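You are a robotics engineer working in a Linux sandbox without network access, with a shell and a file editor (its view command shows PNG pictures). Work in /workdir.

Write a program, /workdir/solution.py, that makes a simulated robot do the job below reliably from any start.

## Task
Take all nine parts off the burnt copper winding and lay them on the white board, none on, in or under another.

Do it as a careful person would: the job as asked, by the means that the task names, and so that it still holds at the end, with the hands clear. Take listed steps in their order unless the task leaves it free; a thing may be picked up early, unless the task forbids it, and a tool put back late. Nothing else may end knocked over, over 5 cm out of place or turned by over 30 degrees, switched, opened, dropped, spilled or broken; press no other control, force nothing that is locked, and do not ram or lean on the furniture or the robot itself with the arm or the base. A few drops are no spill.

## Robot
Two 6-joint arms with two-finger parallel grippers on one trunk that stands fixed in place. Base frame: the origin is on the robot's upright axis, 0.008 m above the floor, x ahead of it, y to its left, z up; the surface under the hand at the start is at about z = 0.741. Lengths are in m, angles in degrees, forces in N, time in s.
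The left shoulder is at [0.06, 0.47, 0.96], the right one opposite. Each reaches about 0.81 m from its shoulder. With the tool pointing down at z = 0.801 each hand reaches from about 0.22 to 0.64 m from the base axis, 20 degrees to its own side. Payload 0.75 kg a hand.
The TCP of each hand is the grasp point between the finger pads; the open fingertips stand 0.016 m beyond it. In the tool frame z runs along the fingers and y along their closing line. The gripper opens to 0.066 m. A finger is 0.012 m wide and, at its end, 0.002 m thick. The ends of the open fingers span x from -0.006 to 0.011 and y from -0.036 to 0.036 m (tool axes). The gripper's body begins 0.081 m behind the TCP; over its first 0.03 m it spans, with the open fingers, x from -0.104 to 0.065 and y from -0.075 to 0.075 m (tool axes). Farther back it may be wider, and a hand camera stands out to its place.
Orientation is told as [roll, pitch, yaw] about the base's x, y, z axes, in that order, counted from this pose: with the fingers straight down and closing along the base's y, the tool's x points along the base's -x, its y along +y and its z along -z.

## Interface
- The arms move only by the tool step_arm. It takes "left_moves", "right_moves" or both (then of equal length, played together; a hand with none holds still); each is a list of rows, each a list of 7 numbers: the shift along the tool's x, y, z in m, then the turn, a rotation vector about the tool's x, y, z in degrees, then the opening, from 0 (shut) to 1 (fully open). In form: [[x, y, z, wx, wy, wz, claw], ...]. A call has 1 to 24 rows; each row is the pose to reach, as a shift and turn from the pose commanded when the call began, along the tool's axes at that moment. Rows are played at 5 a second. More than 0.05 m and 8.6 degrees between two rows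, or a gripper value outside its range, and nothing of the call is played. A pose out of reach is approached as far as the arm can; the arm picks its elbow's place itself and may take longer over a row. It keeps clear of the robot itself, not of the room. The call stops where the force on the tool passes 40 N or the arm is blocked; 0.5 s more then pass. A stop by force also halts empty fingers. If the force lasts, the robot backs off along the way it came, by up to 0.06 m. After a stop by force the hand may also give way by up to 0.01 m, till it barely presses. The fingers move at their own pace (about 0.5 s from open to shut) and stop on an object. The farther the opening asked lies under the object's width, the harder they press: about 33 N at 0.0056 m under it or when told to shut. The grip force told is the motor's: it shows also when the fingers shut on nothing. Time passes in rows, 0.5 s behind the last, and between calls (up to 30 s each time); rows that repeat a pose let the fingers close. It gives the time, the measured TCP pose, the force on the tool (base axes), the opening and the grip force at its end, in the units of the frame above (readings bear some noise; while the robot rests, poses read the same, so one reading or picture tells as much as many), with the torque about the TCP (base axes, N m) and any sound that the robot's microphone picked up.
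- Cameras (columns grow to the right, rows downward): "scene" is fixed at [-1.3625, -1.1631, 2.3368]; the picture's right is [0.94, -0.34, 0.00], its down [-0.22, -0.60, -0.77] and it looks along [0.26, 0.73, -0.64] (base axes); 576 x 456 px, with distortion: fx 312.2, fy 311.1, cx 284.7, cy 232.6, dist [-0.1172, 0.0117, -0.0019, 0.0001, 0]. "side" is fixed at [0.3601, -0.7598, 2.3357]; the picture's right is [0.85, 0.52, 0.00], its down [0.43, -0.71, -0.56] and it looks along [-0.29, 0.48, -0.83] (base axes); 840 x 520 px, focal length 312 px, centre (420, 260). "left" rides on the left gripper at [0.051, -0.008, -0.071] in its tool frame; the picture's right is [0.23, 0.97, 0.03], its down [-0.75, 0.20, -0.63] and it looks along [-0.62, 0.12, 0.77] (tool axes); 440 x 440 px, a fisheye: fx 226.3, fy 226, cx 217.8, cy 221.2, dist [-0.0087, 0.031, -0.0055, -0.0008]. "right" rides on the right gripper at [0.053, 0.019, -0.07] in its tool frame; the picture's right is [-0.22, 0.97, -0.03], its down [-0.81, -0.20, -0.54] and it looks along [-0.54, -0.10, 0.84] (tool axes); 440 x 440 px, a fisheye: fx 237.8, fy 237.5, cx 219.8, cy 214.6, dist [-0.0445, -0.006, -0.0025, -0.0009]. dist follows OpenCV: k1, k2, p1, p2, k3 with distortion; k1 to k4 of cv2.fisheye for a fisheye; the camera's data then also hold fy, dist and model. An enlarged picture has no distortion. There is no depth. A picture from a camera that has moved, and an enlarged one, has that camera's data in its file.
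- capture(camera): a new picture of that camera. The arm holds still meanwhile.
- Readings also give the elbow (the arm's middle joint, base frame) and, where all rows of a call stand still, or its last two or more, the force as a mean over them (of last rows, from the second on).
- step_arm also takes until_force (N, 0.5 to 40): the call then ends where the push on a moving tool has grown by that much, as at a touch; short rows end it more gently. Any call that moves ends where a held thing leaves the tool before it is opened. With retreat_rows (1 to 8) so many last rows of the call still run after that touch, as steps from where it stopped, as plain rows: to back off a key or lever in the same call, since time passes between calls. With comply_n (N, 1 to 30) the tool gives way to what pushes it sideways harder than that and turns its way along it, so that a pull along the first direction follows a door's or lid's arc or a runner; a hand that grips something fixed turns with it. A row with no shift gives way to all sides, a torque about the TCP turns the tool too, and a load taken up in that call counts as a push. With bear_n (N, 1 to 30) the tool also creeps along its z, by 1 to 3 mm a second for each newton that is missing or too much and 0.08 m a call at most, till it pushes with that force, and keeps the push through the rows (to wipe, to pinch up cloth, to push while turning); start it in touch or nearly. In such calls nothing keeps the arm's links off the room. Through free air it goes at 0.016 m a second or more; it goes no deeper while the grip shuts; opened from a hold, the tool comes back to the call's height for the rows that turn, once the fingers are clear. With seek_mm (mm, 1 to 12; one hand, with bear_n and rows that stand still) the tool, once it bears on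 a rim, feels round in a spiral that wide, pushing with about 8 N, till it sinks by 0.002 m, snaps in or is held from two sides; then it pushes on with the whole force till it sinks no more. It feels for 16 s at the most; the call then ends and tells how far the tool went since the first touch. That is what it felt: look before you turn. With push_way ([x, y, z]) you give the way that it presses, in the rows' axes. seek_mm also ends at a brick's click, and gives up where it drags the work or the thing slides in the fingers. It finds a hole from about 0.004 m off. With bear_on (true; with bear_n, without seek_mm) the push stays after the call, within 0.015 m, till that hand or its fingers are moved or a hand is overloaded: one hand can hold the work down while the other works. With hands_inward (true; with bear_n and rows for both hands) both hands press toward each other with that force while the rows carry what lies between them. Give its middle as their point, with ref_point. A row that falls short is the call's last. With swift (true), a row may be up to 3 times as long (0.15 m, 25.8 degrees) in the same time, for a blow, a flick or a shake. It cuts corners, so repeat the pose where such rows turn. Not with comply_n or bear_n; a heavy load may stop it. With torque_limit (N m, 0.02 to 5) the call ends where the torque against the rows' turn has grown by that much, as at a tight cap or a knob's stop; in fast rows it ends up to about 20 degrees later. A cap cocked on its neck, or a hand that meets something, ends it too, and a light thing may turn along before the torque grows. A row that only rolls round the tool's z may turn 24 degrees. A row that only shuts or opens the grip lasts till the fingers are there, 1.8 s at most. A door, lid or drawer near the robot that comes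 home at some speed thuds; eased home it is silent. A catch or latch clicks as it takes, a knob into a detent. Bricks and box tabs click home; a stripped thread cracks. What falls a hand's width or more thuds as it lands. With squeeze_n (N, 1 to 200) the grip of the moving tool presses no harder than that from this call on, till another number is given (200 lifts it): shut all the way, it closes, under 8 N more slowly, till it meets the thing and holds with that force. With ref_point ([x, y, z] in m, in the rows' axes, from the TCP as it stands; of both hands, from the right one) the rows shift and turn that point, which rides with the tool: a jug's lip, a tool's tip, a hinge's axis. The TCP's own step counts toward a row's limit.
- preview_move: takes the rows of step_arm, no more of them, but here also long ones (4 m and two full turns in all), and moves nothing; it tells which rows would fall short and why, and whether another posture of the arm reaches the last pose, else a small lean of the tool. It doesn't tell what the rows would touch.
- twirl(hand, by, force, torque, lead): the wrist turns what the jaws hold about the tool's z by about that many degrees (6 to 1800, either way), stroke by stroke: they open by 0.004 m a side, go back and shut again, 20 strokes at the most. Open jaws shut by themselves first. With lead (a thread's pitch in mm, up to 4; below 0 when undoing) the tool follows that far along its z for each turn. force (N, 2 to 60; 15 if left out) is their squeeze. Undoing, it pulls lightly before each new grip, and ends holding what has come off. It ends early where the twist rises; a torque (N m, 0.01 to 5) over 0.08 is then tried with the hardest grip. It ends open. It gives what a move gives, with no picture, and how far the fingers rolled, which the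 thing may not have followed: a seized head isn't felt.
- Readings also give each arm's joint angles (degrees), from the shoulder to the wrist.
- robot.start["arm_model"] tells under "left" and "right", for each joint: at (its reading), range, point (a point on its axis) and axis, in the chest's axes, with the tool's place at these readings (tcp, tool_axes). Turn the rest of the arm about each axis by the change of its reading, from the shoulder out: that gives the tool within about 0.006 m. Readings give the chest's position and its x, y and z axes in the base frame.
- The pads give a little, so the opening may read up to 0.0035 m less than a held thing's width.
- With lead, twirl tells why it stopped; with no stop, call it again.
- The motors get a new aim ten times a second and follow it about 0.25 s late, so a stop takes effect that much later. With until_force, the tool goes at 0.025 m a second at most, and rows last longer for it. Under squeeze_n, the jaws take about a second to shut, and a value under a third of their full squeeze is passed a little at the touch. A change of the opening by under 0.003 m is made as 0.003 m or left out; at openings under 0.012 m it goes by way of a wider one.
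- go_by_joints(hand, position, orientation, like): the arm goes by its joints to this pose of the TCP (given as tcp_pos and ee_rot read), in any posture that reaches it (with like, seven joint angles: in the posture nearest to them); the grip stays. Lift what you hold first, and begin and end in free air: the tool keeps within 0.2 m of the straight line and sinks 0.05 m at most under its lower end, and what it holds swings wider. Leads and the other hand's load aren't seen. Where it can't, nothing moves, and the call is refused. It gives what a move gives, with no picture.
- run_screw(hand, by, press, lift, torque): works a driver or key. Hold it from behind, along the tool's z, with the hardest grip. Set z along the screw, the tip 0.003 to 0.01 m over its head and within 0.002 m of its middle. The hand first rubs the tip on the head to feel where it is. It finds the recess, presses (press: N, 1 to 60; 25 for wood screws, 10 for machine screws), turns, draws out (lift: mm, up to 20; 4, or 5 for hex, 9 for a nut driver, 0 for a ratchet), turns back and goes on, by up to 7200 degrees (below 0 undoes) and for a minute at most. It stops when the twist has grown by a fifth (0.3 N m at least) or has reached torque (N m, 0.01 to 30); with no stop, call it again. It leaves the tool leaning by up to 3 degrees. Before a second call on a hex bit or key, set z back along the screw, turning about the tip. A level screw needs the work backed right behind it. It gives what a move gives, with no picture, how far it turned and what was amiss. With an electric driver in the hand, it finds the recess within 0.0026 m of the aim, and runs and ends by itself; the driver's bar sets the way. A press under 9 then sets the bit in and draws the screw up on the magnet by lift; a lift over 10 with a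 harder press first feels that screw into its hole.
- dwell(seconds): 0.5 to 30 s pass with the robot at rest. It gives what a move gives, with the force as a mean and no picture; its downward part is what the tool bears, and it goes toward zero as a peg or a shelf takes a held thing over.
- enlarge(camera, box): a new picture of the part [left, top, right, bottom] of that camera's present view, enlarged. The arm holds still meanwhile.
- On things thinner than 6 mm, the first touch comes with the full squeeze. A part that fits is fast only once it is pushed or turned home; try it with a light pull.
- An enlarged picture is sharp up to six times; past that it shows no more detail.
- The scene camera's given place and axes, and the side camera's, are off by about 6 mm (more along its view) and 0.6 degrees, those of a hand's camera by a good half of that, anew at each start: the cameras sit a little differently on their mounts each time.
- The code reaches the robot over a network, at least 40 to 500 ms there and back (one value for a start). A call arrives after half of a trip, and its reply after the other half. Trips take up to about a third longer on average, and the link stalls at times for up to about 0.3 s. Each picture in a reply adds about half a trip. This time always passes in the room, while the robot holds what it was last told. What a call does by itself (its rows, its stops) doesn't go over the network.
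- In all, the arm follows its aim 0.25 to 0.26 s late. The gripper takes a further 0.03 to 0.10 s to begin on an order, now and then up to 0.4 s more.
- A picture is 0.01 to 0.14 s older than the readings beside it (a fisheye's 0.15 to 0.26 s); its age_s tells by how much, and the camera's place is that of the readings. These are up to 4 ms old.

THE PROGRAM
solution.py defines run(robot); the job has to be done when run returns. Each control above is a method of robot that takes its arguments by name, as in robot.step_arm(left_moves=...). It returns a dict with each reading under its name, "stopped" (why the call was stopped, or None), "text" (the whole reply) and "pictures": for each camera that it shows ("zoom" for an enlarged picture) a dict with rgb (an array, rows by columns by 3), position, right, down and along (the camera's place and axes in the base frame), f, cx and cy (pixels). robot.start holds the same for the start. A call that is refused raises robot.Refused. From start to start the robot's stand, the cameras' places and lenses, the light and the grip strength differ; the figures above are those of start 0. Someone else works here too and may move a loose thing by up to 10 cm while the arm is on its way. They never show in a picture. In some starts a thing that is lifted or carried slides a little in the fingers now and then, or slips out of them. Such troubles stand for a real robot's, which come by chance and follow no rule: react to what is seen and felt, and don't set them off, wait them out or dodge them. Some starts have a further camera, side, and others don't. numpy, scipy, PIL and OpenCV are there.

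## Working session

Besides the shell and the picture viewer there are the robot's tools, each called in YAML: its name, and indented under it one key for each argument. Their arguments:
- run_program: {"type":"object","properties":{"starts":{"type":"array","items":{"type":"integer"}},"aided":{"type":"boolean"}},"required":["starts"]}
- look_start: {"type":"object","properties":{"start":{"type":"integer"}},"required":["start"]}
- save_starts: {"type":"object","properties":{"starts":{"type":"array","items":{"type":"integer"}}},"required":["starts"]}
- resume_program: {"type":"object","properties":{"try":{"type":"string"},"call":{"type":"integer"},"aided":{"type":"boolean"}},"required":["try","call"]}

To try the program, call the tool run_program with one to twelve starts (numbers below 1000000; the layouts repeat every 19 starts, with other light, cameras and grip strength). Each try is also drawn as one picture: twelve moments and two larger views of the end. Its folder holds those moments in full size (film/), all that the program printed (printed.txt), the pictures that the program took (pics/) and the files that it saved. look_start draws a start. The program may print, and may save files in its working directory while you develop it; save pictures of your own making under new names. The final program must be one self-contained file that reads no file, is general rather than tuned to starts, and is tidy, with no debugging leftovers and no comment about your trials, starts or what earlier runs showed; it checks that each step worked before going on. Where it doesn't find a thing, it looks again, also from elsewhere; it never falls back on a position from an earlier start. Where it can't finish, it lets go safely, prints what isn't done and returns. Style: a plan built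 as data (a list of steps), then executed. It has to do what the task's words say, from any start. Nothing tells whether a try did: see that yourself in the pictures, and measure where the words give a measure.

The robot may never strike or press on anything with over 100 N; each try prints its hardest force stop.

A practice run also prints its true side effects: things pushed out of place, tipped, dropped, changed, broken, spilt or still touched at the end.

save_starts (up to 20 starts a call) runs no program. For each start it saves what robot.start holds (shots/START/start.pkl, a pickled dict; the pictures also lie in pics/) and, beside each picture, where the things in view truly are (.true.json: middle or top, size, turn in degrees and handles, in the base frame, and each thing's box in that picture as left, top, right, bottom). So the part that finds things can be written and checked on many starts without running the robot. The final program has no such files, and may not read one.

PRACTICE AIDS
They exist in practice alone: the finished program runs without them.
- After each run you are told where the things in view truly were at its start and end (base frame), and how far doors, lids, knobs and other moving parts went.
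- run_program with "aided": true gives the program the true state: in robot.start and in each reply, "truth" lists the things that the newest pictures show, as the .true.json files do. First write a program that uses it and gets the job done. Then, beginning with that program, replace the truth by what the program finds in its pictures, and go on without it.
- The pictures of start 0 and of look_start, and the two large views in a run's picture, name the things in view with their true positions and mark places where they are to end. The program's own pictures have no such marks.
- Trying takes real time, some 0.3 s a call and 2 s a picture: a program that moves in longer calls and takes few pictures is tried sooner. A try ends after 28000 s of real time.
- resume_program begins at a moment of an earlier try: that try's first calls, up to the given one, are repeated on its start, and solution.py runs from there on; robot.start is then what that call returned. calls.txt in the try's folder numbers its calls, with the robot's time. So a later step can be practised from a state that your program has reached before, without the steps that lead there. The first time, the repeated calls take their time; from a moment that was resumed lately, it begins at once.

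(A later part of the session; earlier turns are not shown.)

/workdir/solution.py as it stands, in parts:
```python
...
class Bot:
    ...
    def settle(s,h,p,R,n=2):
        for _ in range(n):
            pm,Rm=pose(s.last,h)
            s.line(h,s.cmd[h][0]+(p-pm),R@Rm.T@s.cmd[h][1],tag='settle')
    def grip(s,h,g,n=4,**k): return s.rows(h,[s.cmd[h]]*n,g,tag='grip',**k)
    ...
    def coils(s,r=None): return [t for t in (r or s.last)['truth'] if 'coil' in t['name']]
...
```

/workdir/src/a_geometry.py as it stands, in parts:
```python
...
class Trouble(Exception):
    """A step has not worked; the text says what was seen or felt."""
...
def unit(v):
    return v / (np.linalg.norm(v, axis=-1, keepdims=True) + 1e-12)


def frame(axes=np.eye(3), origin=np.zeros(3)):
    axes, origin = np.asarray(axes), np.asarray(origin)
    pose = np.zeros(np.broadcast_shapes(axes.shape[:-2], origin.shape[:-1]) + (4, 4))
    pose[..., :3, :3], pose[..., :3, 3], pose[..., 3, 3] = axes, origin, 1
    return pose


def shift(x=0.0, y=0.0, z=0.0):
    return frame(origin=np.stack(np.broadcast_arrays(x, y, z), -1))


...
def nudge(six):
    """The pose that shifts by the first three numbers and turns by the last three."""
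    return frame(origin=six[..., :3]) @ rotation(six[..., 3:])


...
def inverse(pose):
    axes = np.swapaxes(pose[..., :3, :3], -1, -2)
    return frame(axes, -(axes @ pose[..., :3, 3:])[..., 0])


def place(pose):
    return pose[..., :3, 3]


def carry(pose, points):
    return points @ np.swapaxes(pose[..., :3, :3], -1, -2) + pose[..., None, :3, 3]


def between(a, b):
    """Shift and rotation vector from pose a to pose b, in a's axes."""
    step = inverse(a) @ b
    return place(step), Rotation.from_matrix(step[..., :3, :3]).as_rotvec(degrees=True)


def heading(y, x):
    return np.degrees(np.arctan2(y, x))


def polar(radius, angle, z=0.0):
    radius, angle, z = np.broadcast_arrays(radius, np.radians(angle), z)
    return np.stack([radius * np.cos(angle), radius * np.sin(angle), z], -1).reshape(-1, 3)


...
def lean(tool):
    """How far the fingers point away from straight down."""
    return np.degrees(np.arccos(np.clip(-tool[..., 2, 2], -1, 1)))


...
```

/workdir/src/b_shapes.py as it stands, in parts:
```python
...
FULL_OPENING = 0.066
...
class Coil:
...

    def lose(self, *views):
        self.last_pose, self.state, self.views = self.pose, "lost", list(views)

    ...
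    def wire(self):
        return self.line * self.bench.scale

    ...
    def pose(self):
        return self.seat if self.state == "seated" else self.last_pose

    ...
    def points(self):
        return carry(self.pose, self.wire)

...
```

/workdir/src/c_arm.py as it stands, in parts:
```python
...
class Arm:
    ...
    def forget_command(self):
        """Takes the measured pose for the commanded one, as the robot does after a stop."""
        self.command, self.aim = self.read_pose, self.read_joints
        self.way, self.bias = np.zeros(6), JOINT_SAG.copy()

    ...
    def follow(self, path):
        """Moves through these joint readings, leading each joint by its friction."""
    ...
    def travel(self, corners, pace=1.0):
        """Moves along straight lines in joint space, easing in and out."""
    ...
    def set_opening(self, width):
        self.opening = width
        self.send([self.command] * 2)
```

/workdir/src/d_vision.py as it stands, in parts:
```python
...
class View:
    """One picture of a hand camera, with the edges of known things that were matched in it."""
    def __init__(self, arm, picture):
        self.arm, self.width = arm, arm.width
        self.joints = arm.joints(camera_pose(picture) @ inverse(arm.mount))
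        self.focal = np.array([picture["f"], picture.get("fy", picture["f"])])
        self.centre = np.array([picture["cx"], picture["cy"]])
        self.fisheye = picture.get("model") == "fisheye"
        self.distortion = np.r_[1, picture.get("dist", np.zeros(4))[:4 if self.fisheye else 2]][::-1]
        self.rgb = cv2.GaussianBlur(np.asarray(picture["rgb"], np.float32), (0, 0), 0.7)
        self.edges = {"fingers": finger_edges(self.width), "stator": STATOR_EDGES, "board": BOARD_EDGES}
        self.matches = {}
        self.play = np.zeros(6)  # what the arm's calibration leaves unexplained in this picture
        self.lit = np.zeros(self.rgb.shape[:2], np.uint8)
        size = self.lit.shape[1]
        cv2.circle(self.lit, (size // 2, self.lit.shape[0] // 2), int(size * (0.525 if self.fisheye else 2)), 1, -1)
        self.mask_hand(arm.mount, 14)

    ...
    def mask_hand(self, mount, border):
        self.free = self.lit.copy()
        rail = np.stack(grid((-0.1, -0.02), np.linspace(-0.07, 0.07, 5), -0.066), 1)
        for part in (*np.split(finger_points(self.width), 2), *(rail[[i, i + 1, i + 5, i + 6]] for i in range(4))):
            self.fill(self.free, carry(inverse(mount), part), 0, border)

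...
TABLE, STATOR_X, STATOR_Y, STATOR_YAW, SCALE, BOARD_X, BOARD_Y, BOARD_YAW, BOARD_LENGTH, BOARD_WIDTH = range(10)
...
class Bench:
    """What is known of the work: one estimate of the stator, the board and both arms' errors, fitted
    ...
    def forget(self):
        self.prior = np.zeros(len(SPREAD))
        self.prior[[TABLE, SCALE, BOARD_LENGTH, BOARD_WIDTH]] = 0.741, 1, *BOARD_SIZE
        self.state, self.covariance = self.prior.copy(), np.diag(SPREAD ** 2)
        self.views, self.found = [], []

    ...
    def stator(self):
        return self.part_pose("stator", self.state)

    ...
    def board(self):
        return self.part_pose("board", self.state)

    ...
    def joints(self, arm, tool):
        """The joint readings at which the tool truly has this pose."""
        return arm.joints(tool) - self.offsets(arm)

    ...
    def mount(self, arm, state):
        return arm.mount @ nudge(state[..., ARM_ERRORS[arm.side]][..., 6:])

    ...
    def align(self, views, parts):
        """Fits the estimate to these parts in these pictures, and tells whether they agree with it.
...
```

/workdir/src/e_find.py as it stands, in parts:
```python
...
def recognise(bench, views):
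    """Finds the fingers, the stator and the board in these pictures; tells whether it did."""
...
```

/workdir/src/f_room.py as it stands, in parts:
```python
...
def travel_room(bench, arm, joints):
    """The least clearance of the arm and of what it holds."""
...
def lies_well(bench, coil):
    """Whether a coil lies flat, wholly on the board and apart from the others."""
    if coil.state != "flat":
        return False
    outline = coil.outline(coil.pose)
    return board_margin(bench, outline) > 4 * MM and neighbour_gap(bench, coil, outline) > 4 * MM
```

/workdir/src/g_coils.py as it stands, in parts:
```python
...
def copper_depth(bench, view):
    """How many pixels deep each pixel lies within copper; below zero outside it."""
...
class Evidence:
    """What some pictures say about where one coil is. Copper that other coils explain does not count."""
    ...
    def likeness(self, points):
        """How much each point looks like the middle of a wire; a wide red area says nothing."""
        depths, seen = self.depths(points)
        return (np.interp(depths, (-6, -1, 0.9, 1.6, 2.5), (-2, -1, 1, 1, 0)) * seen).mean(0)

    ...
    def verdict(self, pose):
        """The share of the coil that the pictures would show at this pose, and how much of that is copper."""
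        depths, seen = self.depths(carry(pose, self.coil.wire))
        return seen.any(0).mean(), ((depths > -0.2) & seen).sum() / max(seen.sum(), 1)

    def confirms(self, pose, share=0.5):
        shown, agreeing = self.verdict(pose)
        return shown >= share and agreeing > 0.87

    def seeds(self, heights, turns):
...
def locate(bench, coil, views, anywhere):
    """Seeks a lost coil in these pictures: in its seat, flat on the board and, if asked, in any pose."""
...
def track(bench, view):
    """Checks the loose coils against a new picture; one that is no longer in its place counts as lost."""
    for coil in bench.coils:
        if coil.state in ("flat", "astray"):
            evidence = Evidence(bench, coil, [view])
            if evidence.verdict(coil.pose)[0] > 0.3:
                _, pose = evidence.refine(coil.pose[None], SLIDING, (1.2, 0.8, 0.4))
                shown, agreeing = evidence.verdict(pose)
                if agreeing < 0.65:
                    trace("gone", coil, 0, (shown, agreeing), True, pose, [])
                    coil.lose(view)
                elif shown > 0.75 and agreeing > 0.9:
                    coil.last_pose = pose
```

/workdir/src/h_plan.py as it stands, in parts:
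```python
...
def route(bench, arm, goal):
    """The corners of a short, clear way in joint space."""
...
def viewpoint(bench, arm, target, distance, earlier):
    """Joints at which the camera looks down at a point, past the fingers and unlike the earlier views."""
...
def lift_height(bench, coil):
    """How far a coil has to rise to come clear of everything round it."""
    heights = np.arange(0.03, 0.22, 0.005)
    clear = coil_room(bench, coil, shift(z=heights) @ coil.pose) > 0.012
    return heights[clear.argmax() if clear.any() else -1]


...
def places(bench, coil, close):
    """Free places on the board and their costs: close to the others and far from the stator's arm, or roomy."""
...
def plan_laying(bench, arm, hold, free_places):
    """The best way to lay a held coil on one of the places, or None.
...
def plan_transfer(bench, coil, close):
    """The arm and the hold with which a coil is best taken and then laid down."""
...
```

View /workdir/tmp/m.png

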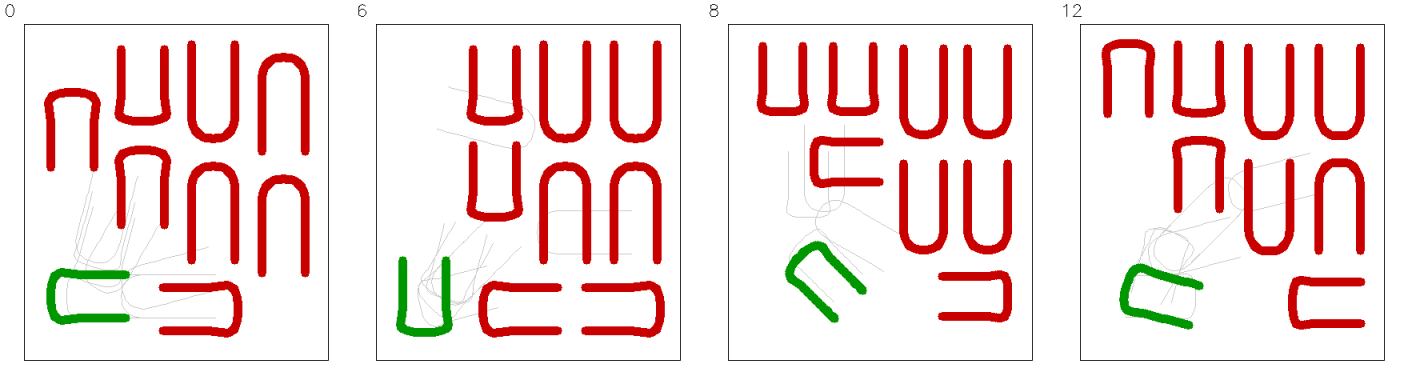

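```bash
cd /workdir && cat > src/i_steps.py <<'EOF'


# ---------------------------------------------------------------- moving and looking

KEPT_VIEWS = 12  # so many of the first pictures and of the latest ones stay in the calibration
# Where the left hand looks at first, and then if that was not enough; the right one mirrors it.
SEARCH_ROUNDS = [[(0.42, 0.25), (0.42, 0.08)], [(0.5, 0.16), (0.34, 0.16), (0.42, 0.0)], [(0.42, 0.42), (0.42, -0.1)]]


def go(bench, arm, joints):
    """Takes an arm to these joints, once the other one is out of the way."""
    for mover, goal in [(other, PARKED) for other in bench.arms if other is not arm] + [(arm, joints)]:
        if np.abs(goal - mover.aim).max() > 0.01:
            mover.travel(route(bench, mover, goal), pace=0.7 if mover.hold else 1.0)


def slide(bench, arm, tools):
    arm.follow(bench.joints(arm, tools))


def park(bench):
    go(bench, bench.arms[0], PARKED)


def photograph(arm):
    return View(arm, arm.robot.capture(camera=arm.side)["pictures"][arm.side])


def look(bench, arm):
    """Takes a picture, refines the calibration by it and checks the loose coils against it."""
    view = photograph(arm)
    view.mask_hand(bench.mount(arm, bench.state), 4)
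    del bench.views[KEPT_VIEWS:-KEPT_VIEWS]
    view.aligned = bench.align([view], bench.found)
    view.copper = copper_depth(bench, view)
    if arm.hold:
        arm.hold.coil.last_pose = bench.tool(arm) @ inverse(arm.hold.grip)
    for coil in bench.coils:
        if coil.state == "lost":
            coil.views.append(view)
    track(bench, view)
    return view


def look_at(bench, target, distance, earlier, arm=None):
    """Looks at a point from a new side, with the nearer hand unless one is named or busy."""
    arm = arm or min(bench.arms, key=lambda arm: (not arm.hold, np.linalg.norm(target - arm.shoulder)))
    if not arm.hold:
        arm.opening = FULL_OPENING
    go(bench, arm, viewpoint(bench, arm, target, distance, earlier))
    return look(bench, arm)


def seek(bench, coil):
    """Looks for a lost coil: where it was last, then over the board and round the stator."""
    last = np.r_[coil.points.mean(0)[:2], min(coil.points[:, 2].mean(), place(bench.stator)[2])]
    around = place(bench.stator) + polar(0.13, np.arange(0, 360, 90), -0.06)
    sights = [(last, 0.24)] * 3 + [(place(bench.board), 0.38), (place(bench.stator), 0.22), (last, 0.3)]
    sights += [(point, 0.3) for point in around] + [(place(bench.board), 0.33), (place(bench.stator), 0.2)]
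    while coil.state == "lost" and len(coil.views) < len(sights):
        look_at(bench, *sights[len(coil.views)], coil.views)
        if len(coil.views) > 1:
            locate(bench, coil, coil.views, anywhere=len(coil.views) > 2)


def seek_lost(bench):
    for coil in bench.coils:
        seek(bench, coil)


# ---------------------------------------------------------------- handling a coil

def grips_wire(arm, coil):
    return 0.8 * coil.radius < arm.width < 2.8 * coil.radius


def pick(bench, coil, close):
    """Grips a coil and lifts it clear; gives the arm that holds it."""
    arm, hold = plan_transfer(bench, coil, close)
    arm.opening = GRIP_OPENING
    go(bench, arm, bench.joints(arm, coil.pose @ hold.grip @ shift(z=-STAND_OFF)))
    view = look(bench, arm)
    if coil.state == "seated" and Evidence(bench, coil, [view]).refutes(coil.seat, share=0.1):
        coil.lose(view)
    if any(other.state == "lost" and other.views == [view] for other in bench.coils):
        raise Trouble("a coil is no longer where it was")

    tool = coil.pose @ hold.grip @ inverse(nudge(view.play))
    slide(bench, arm, tool @ shift(z=-MM * np.array([42, 33, 27, 25])))
    arm.settle()
    coil.failed_grips.append((arm.side, hold.grip))
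    slide(bench, arm, tool @ shift(z=-MM * np.array([19, 12, 6, 2, 0])))
    arm.settle(tries=1)
    arm.set_opening(0)
    if not grips_wire(arm, coil):
        coil.lose()
        raise Trouble(f"the fingers shut to {arm.width / MM:.0f} mm, which is not the wire")

    height = lift_height(bench, coil)
    speeds = np.r_[np.full(11, 4), np.full(20, 10)] if coil.state == "seated" else np.r_[3, 6, np.full(25, 10)]
    rises = MM * np.cumsum(speeds)
    coil.last_pose, coil.state, arm.hold = coil.pose, "held", hold
    try:
        slide(bench, arm, shift(z=np.r_[rises[rises < height], height]) @ tool)
        if not grips_wire(arm, coil) or place(bench.tool(arm))[2] < place(tool)[2] + height - 0.018:
            raise Trouble("it has not come up with the hand")
    except Trouble:
        let_go(bench, arm)
        raise
    coil.drawn, coil.failed_grips = True, []
    return arm


def lay(bench, arm, close):
    """Lays the held coil flat on a free place of the board and draws the hand back."""
    coil = arm.hold.coil
    for _ in range(3):
        laying = plan_laying(bench, arm, arm.hold, places(bench, coil, close))
        laying = laying or plan_laying(bench, arm, arm.hold, places(bench, coil, not close))
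        if not laying:
            raise Trouble("no free place on the board is in reach")
        go(bench, arm, bench.joints(arm, laying.path[0]))
        view = look(bench, arm)
        if not any(other.state == "lost" and other.views == [view] for other in bench.coils):
            break
        seek_lost(bench)
    else:
        raise Trouble("the coils on the board keep moving")
    if not grips_wire(arm, coil):
        raise Trouble("it has slipped out of the fingers")

    correction = inverse(nudge(view.play))
    slide(bench, arm, laying.path[:3] @ correction)
    arm.settle(tolerance=2.5 * MM, tries=2)
    slide(bench, arm, laying.path[3:] @ correction)
    let_go(bench, arm)
    coil.last_pose = laying.pose
    slide(bench, arm, laying.retreat @ correction)


def let_go(bench, arm):
    """Opens the fingers; the coil counts as lost until it is seen again."""
    coil = arm.hold.coil
    coil.last_pose, arm.hold = bench.tool(arm) @ inverse(arm.hold.grip), None
    coil.lose()
    arm.set_opening(RELEASE_OPENING)


def move(bench, coil, close):
    """Brings a coil from wherever it is onto the board, and sees where it has come to lie."""
    for arm in bench.arms:
        if arm.hold:
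            wanted = arm.hold.coil is coil
            lay(bench, arm, close and wanted)
            if wanted:
                break
    else:
        seek_lost(bench)
        if coil.state == "lost":
            coil.views = []
            raise Trouble("it is nowhere to be seen")
        lay(bench, pick(bench, coil, close), close)
    seek_lost(bench)
    if not lies_well(bench, coil):
        raise Trouble("it does not yet lie flat, free and wholly on the board")


def recover(bench):
    """After a trouble: notes a coil that has left the fingers, and draws the hands back into free air."""
    for arm in bench.arms:
        try:
            if arm.hold and not grips_wire(arm, arm.hold.coil):
                let_go(bench, arm)
            if not arm.hold and arm.opening < RELEASE_OPENING:
                arm.set_opening(min(max(arm.width + 0.01, RELEASE_OPENING), FULL_OPENING))
            if travel_room(bench, arm, arm.read_joints) < 0.015:
                arm.forget_command()
                tool, steps = bench.tool(arm), STAND_OFF * np.linspace(0.1, 1, 6)[:, None]
                ways = [frame(origin=steps * unit(share * Z - (1 - share) * tool[:3, 2])) @ tool for share in (0, 0.5, 1)]
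                slide(bench, arm, max(ways, key=lambda way: travel_room(bench, arm, bench.joints(arm, way)).clip(None, 0).sum()))
        except Trouble as trouble:
            print(f"Drawing the {arm.side} hand back: {trouble}.")


# ---------------------------------------------------------------- the steps

def find_work(bench):
    """Looks over the bench with both hands until the stator and the board are recognised."""
    views = []
    for spots in SEARCH_ROUNDS:
        for arm, (x, y) in product(bench.arms, spots):
            target = np.array([x, y * np.sign(arm.shoulder[1]), bench.state[TABLE]])
            go(bench, arm, viewpoint(bench, arm, target, 0.42, views))
            views.append(photograph(arm))
        if recognise(bench, views):
            return
        bench.forget()
    raise Trouble("the stator and the board are not both to be seen")


def measure_work(bench, arm):
    """Views the stator and the board from several sides, which also calibrates this arm."""
    sights = 2 * [(place(bench.stator), 0.22), ((place(bench.stator) + 2 * place(bench.board)) / 3, 0.3)]
    views = [look_at(bench, *sight, bench.views[-3:], arm) for sight in sights]
    if sum(view.aligned for view in views) < len(views) / 2:
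        raise Trouble("the close pictures do not agree with the first ones")


def take_off(bench, coil):
    """Pulls a coil out of the stator and lays it on a roomy part of the board."""
    seek_lost(bench)
    if coil.state == "seated" and any(other.state == "seated" and other.bridges(coil) for other in bench.coils):
        raise Trouble("an upper coil still lies across it")
    if not lies_well(bench, coil):
        move(bench, coil, close=False)


def pack(bench, coil):
    """Moves a coil up to the others, which frees the roomy part for the next one."""
    if coil.drawn:
        move(bench, coil, close=True)


def check_board(bench):
    """Sees every coil on the board once more, and puts right the first that does not lie well."""
    views = []
    for _ in range(2):
        views.append(look_at(bench, place(bench.board), 0.36, views))
    for coil in bench.coils:
        if coil.state == "flat" and not Evidence(bench, coil, views).confirms(coil.pose):
            coil.lose(*views)
    seek_lost(bench)
    amiss = [coil for coil in bench.coils if not lies_well(bench, coil)]
    if amiss:
        take_off(bench, min(amiss, key=lambda coil: (len(coil.failed_grips), coil.state == "flat")))
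        raise Trouble("a coil had to be put right, so the board needs another look")


Step = namedtuple("Step", "aim action arguments tries vital", defaults=((), 5, False))


def make_plan(bench):
    plan = [Step("find the stator and the board", find_work, tries=2, vital=True)]
    plan += [Step(f"measure them with the {arm.side} hand", measure_work, (arm,), 2, True) for arm in bench.arms[::-1]]
    for coil in bench.coils:
        plan.append(Step(f"take off {coil}", take_off, (coil,), tries=7))
        if coil is not bench.coils[-1]:
            plan.append(Step(f"pack {coil}", pack, (coil,)))
    plan.append(Step("check the board", check_board, tries=12))
    plan.append(Step("park the hands", park))
    return plan


def carry_out(bench, step):
    for _ in range(step.tries):
        try:
            step.action(bench, *step.arguments)
            return True
        except Trouble as trouble:
            print(f"While trying to {step.aim}: {trouble}.")
            recover(bench)
    return False


def run(robot):
    bench = Bench(robot)
    for step in make_plan(bench):
        if not carry_out(bench, step):
            print(f"Could not {step.aim}.")
            if step.vital:
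                break
    undone = [coil for coil in bench.coils if not lies_well(bench, coil)]
    for coil in undone:
        print(f"Not done: {coil} does not lie free on the board (it is {coil.state}).")
    if not undone:
        print("All nine coils lie flat and apart on the board.")
EOF
python - <<'EOF'
import re
def sub(f,a,b):
    s=open(f).read();assert a in s,(f,a);open(f,'w').write(s.replace(a,b))
sub('/workdir/src/b_shapes.py',"    def lose(self","""    def bridges(self, other):
        return self.layer == "upper" and abs(self.angle - other.angle) == 30

    def lose(self""")
sub('/workdir/src/d_vision.py',"        self.matches = {}\n","        self.matches, self.aligned, self.copper = {}, False, None\n")
g='/workdir/src/g_coils.py'
sub(g,"(-2, -1, 1, 1, 0)) * seen).mean(0)","(-2, -1, 1, 1, 0)) * seen).sum(0) / (seen.sum(0) + 1)")
sub(g,"""        return shown >= share and agreeing > 0.87
""","""        return shown >= share and agreeing > 0.87 and self.likeness(carry(pose, self.past_ends)).min() < 0.2

    def refutes(self, pose, share=0.3):
        shown, agreeing = self.verdict(pose)
        return shown >= share and agreeing < 0.6
""")
sub(g,"if agreeing < 0.65:","if evidence.refutes(pose, share=0):")
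EOF
cat > dev/wrap.py <<'EOF'


# ================= development wrapper
import pickle, time, traceback
np.set_printoptions(precision=1, suppress=True, linewidth=220)
_OUT = []
_G = {}
def note(*a):
    _OUT.append(f"[{_G['r'].t:6.1f} #{len(_G['r'].log)}] " + " ".join(str(x) for x in a))
    if _G.get('echo'): _print(_OUT[-1])
_print = print
def print(*a):
    note("PRINT", *a); _print(f"[{_G['r'].t:.0f} #{len(_G['r'].log)}]", *a)
class _Spy:
    def __init__(s, r):
        s.r, s.start, s.Refused, s.log, s.t, s.truth = r, r.start, r.Refused, [], 0, r.start.get('truth')
    def _call(s, name, k):
        rep = getattr(s.r, name)(**k)
        s.log.append((name, k, {a: ({c: {x: y for x, y in p.items() if x != 'rgb'} for c, p in b.items()} if a == 'pictures' else b) for a, b in rep.items()}))
        s.t = rep.get('t', s.t)
        if name == 'capture': s.truth = rep.get('truth')
        if name == 'step_arm':
            h = 'left' if 'left_moves' in k else 'right'
            fn = [f.name for f in traceback.extract_stack() if f.name in ('go', 'slide', 'settle', 'set_opening', 'pick', 'lay', 'recover')]
            arm = [a for a in _G['b'].arms if a.side == h][0]
            e = (np.array(rep[h + '_tcp_pos']) - place(arm.tool(arm.aim))) * 1000
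            note('   ', '.'.join(fn), h[0], len(k[h + '_moves']), 'p', np.rint(np.array(rep[h + '_tcp_pos']) * 1000).astype(int), 'e', e, 'F', rep[h + '_ft_force'], 'w', round(rep[h + '_gripper_width'] * 1000, 1), rep.get('heard') or '', rep['stopped'] or '')
        return rep
    def step_arm(s, **k): return s._call('step_arm', k)
    def capture(s, **k): return s._call('capture', k)
    def enlarge(s, **k): return s._call('enlarge', k)
    def dwell(s, **k): return s._call('dwell', k)
def _centre(coil, pose):
    w = coil.wire
    return carry(pose, ((w.min(0) + w.max(0)) / 2)[None])[0]
def _say(coil, pose):
    c = _centre(coil, pose); s = f"c {c*1000} dir {heading(pose[1,2],pose[0,2]):.0f} tilt {180-lean(pose):.0f} face {pose[2,0]:.2f}"
    T = [t for t in (_G['r'].truth or []) if 'coil' in t['name']]
    if T:
        t = min(T, key=lambda t: np.linalg.norm(c - t['centre']))
        s += f" | true {t['name'][:5]} d {(c - t['centre'])*1000} yaw {t['yaw']} tilt {t['tilt']}"
    return s
def trace(kind, coil, score, verdict, free, pose, scores):
    note(' FIT', kind, coil.layer, coil.angle, len(coil.views), f"score {score:.2f} shown {verdict[0]:.2f} agree {verdict[1]:.2f}", free, [round(float(s), 2) for s in scores], _say(coil, pose),
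         '| off plan', (_centre(coil, pose) - _centre(coil, coil.last_pose)) * 1000, round(float(np.linalg.norm(between(pose, coil.last_pose)[1]))))
def _hook(name, after):
    f = globals()[name]
    def g(*a, **k):
        t = time.process_time(); r = f(*a, **k); after(r, time.process_time() - t, *a); return r
    globals()[name] = g
def _pt(r, dt, b, c, close):
    arm, hold = r; bar = carry(inverse(hold.grip), c.wire[[hold.index]])[0]; tool = c.pose @ hold.grip
    note('PLAN', c.layer, c.angle, c.state, 'close' if close else '', arm.side, 'i', hold.index, 'depth', round(16 - bar[2] * 1000, 1), 'lean', round(lean(tool)), 'beta', round(np.degrees(np.arcsin(hold.grip[:3, 2] @ c.tangents[hold.index]))), b.joints(arm, tool), f"{dt:.1f}s")
_hook('plan_transfer', _pt)
def _pl(L, dt, b, arm, hold, fp):
    if traceback.extract_stack()[-3].name == 'lay' and L:
        c = hold.coil; bar = carry(inverse(hold.grip), c.wire[[hold.index]])
        note(' LAY cost', round(L.cost, 1), 'rows', len(L.path), 'lean', round(lean(L.path[-1])), 'drop', round((carry(L.path[-1], bar)[0, 2] - carry(L.pose, c.wire)[hold.index, 2]) * 1000), _centre(c, L.pose) * 1000, 'face', round(L.pose[2, 0], 1), b.joints(arm, L.path[-1]))
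_hook('plan_laying', _pl)
_hook('look', lambda v, dt, b, arm: note('  look', arm.side, v.aligned, {k: len(m.chosen) for k, m in v.matches.items()}, 'play', v.play * (1000, 1000, 1000, 1, 1, 1), f"{dt:.1f}s"))
def _st(r, dt, b, *a):
    note('STATE', r, place(b.stator) * 1000, b.state[STATOR_YAW].round(1), round(b.scale, 3), place(b.board) * 1000, b.state[BOARD_YAW].round(1), b.board_half * 2000, b.state[10:16], b.state[16:19] * 1000, b.state[22:28], b.state[28:31] * 1000, f"{dt:.1f}s")
_hook('recognise', _st); _hook('measure_work', _st)
_init = Bench.__init__
def _binit(s, r): _G['b'] = s; _init(s, r)
Bench.__init__ = _binit
_run = run
def run(robot):
    _G['r'] = _Spy(robot)
    try: _run(_G['r'])
    finally:
        if not _G.get('echo'):
            for c in _G['b'].coils: note('END', c.layer, c.angle, c.state, _say(c, c.pose))
            open('trace.txt', 'w').write("\n".join(_OUT) + "\n")
            pickle.dump((robot.start, _G['r'].log), open('log.pkl', 'wb'))
EOF
cat > build.sh <<'EOF'
#!/bin/bash
cd /workdir
cat src/[a-z]_*.py dev/wrap.py $1 > solution.py
python -c "import ast;ast.parse(open('solution.py').read())" && python -c "import solution" && wc -l solution.py
EOF
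chmod +x build.sh; ./build.sh
```

```text
1554 solution.py
```

run_program:
  starts: [0,12]
  aided: true

```text
start 0: the program ran to its end; ended at 2038 s after 715 calls; force stops 5, the hardest at 53 N; side effects: none; picture: runs/005_start0/film.png
truly, at the start (base frame, m): white board top [0.48, -0.184, 0.741], turned -90.0 degrees; lower burnt coil middle [0.499, 0.234, 0.836], turned 60.0 degrees; lower burnt coil middle [0.42, 0.234, 0.836], turned 120.0 degrees; lower burnt coil middle [0.38, 0.165, 0.836], turned -180.0 degrees; lower burnt coil middle [0.42, 0.097, 0.836], turned -120.0 degrees; lower burnt coil middle [0.499, 0.097, 0.836], turned -60.0 degrees; upper burnt coil middle [0.459, 0.234, 0.85], turned 90.0 degrees; upper burnt coil middle [0.4, 0.2, 0.85], turned 150.0 degrees; upper burnt coil middle [0.4, 0.131, 0.85], turned -150.0 degrees; upper burnt coil middle [0.46, 0.097, 0.85], turned -90.0 degrees; green plug middle [0.332, 0.412, 0.738], turned 180.0 degrees; red plug middle [0.372, 0.412, 0.738], turned 180.0 degrees; blue plug middle [0.292, 0.412, 0.738], turned 180.0 degrees; black plug middle [0.412, 0.412, 0.738], turned 180.0 degrees; yellow plug middle [0.452, 0.413, 0.738], turned 180.0 degrees
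truly, at the end (base frame, m): white board top [0.48, -0.184, 0.741], turned -90.0 degrees; lower burnt coil middle [0.499, 0.234, 0.836], turned 60.0 degrees; lower burnt coil middle [0.42, 0.234, 0.836], turned 120.0 degrees; lower burnt coil middle [0.38, 0.165, 0.838], turned -179.0 degrees; lower burnt coil middle [0.42, 0.097, 0.836], turned -120.0 degrees; lower burnt coil middle [0.499, 0.097, 0.836], turned -60.0 degrees; upper burnt coil middle [0.597, -0.315, 0.756], turned -113.0 degrees; upper burnt coil middle [0.4, 0.2, 0.85], turned 150.0 degrees; upper burnt coil middle [0.608, -0.315, 0.75], turned 4.0 degrees; upper burnt coil middle [0.46, 0.097, 0.85], turned -90.0 degrees; wing nut middle [0.335, -0.717, 0.889], turned -90.0 degrees; pump inlet cover middle [0.335, -0.785, 0.893], turned -90.0 degrees; red plug middle [0.372, 0.412, 0.738], turned 180.0 degrees; black plug middle [0.412, 0.412, 0.738], turned 180.0 degrees; worn impeller middle [0.335, -0.785, 0.87], turned -90.0 degrees; yellow plug middle [0.452, 0.413, 0.738], turned 180.0 degrees
ile trying to take off the lower coil from 120 degrees: no hand can both grip it and lay it down.
[1372 #495] While trying to take off the lower coil from 120 degrees: no hand can both grip it and lay it down.
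[1372 #495] While trying to take off the lower coil from 120 degrees: no hand can both grip it and lay it down.
[1372 #495] Could not take off the lower coil from 120 degrees.
[1380 #497] While trying to take off the lower coil from 60 degrees: a coil is no longer where it was.
[1461 #522] While trying to take off the lower coil from 60 degrees: a coil is no longer where it was.
[1583 #552] While trying to take off the lower coil from 60 degrees: it is nowhere to be seen.
[1623 #566] While trying to check the board: it is nowhere to be seen.
[1648 #576] While trying to check the board: it is nowhere to be seen.
[1681 #589] While trying to check the board: a coil is no longer where it was.
[1737 #608] While trying to check the board: a coil is no longer where it was.
[1820 #635] While trying to check the board: no hand can both grip it and lay it down.
[1843 #643] While trying to check the board: no hand can both grip it and lay it down.
[1865 #652] While trying to check the board: no hand can both grip it and lay it down.
[1892 #662] While trying to check the board: no hand can both grip it and lay it down.
[1941 #680] While trying to check the board: no hand can both grip it and lay it down.
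[1980 #694] While trying to check the board: a coil is no longer where it was.
[2009 #705] While trying to check the board: a coil is no longer where it was.
[2028 #713] While trying to check the board: no hand can both grip it and lay it down.
[2028 #713] Could not check the board.
[2038 #715] Not done: the upper coil from 210 degrees does not lie free on the board (it is astray).
[2038 #715] Not done: the upper coil from 150 degrees does not lie free on the board (it is lost).
[2038 #715] Not done: the upper coil from 90 degrees does not lie free on the board (it is lost).
[2038 #715] Not done: the lower coil from 240 degrees does not lie free on the board (it is lost).
[2038 #715] Not done: the lower coil from 300 degrees does not lie free on the board (it is lost).
[2038 #715] Not done: the lower coil from 180 degrees does not lie free on the board (it is lost).
[2038 #715] Not done: the lower coil from 120 degrees does not lie free on the board (it is lost).
[2038 #715] Not done: the lower coil from 60 degrees does not lie free on the board (it is astray).

start 12: the program ran to its end; ended at 1166 s after 513 calls; force stops 0; side effects: none; picture: runs/005_start12/film.png
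truly, at the start (base frame, m): white board top [0.418, -0.319, 0.758], turned -96.0 degrees; lower burnt coil middle [0.48, 0.092, 0.847], turned 54.0 degrees; lower burnt coil middle [0.405, 0.1, 0.847], turned 114.0 degrees; lower burnt coil middle [0.361, 0.039, 0.847], turned 174.0 degrees; lower burnt coil middle [0.391, -0.029, 0.847], turned -126.0 degrees; upper burnt coil middle [0.442, 0.096, 0.86], turned 84.0 degrees; upper burnt coil middle [0.383, 0.07, 0.86], turned 144.0 degrees; upper burnt coil middle [0.376, 0.005, 0.86], turned -156.0 degrees; upper burnt coil middle [0.428, -0.033, 0.86], turned -96.0 degrees
truly, at the end (base frame, m): white board top [0.418, -0.319, 0.758], turned -96.0 degrees; lower burnt coil middle [0.31, -0.221, 0.784], turned 113.0 degrees; lower burnt coil middle [0.405, 0.1, 0.847], turned 114.0 degrees; lower burnt coil middle [0.361, 0.039, 0.847], turned 174.0 degrees; lower burnt coil middle [0.559, -0.293, 0.774], turned -6.0 degrees; lower burnt coil middle [0.415, -0.251, 0.774], turned -80.0 degrees; upper burnt coil middle [0.383, -0.449, 0.763], turned 174.0 degrees; upper burnt coil middle [0.3, -0.359, 0.765], turned -157.0 degrees; upper burnt coil middle [0.502, -0.416, 0.772], turned 66.0 degrees; upper burnt coil middle [0.525, -0.464, 0.765], turned -5.0 degrees; blue plug middle [0.297, 0.295, 0.755], turned 173.0 degrees; green plug middle [0.337, 0.291, 0.755], turned 173.0 degrees; red plug middle [0.377, 0.286, 0.755], turned 173.0 degrees; wing nut middle [0.213, -0.829, 0.912], turned -96.0 degrees
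 coil still lies across it.
[481 #253] While trying to take off the lower coil from 120 degrees: an upper coil still lies across it.
[481 #253] While trying to take off the lower coil from 120 degrees: an upper coil still lies across it.
[481 #253] While trying to take off the lower coil from 120 degrees: an upper coil still lies across it.
[481 #253] While trying to take off the lower coil from 120 degrees: an upper coil still lies across it.
[481 #253] While trying to take off the lower coil from 120 degrees: an upper coil still lies across it.
[481 #253] While trying to take off the lower coil from 120 degrees: an upper coil still lies across it.
[481 #253] Could not take off the lower coil from 120 degrees.
[497 #256] While trying to take off the lower coil from 60 degrees: a coil is no longer where it was.
[653 #330] While trying to check the board: a coil had to be put right, so the board needs another look.
[700 #348] While trying to check the board: no hand can both grip it and lay it down.
[708 #352] While trying to check the board: no hand can both grip it and lay it down.
[725 #360] While trying to check the board: no hand can both grip it and lay it down.
[816 #391] While trying to check the board: a coil is no longer where it was.
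[1030 #462] While trying to check the board: a coil had to be put right, so the board needs another look.
[1036 #466] While trying to check the board: it is nowhere to be seen.
[1048 #473] While trying to check the board: it is nowhere to be seen.
[1065 #480] While trying to check the board: no hand can both grip it and lay it down.
[1079 #486] While trying to check the board: no hand can both grip it and lay it down.
[1141 #506] While trying to check the board: no hand can both grip it and lay it down.
[1160 #512] While trying to check the board: no hand can both grip it and lay it down.
[1160 #512] Could not check the board.
[1166 #513] Not done: the upper coil from 270 degrees does not lie free on the board (it is flat).
[1166 #513] Not done: the upper coil from 210 degrees does not lie free on the board (it is flat).
[1166 #513] Not done: the upper coil from 90 degrees does not lie free on the board (it is astray).
[1166 #513] Not done: the lower coil from 300 degrees does not lie free on the board (it is astray).
[1166 #513] Not done: the lower coil from 180 degrees does not lie free on the board (it is seated).
[1166 #513] Not done: the lower coil from 120 degrees does not lie free on the board (it is seated).
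```

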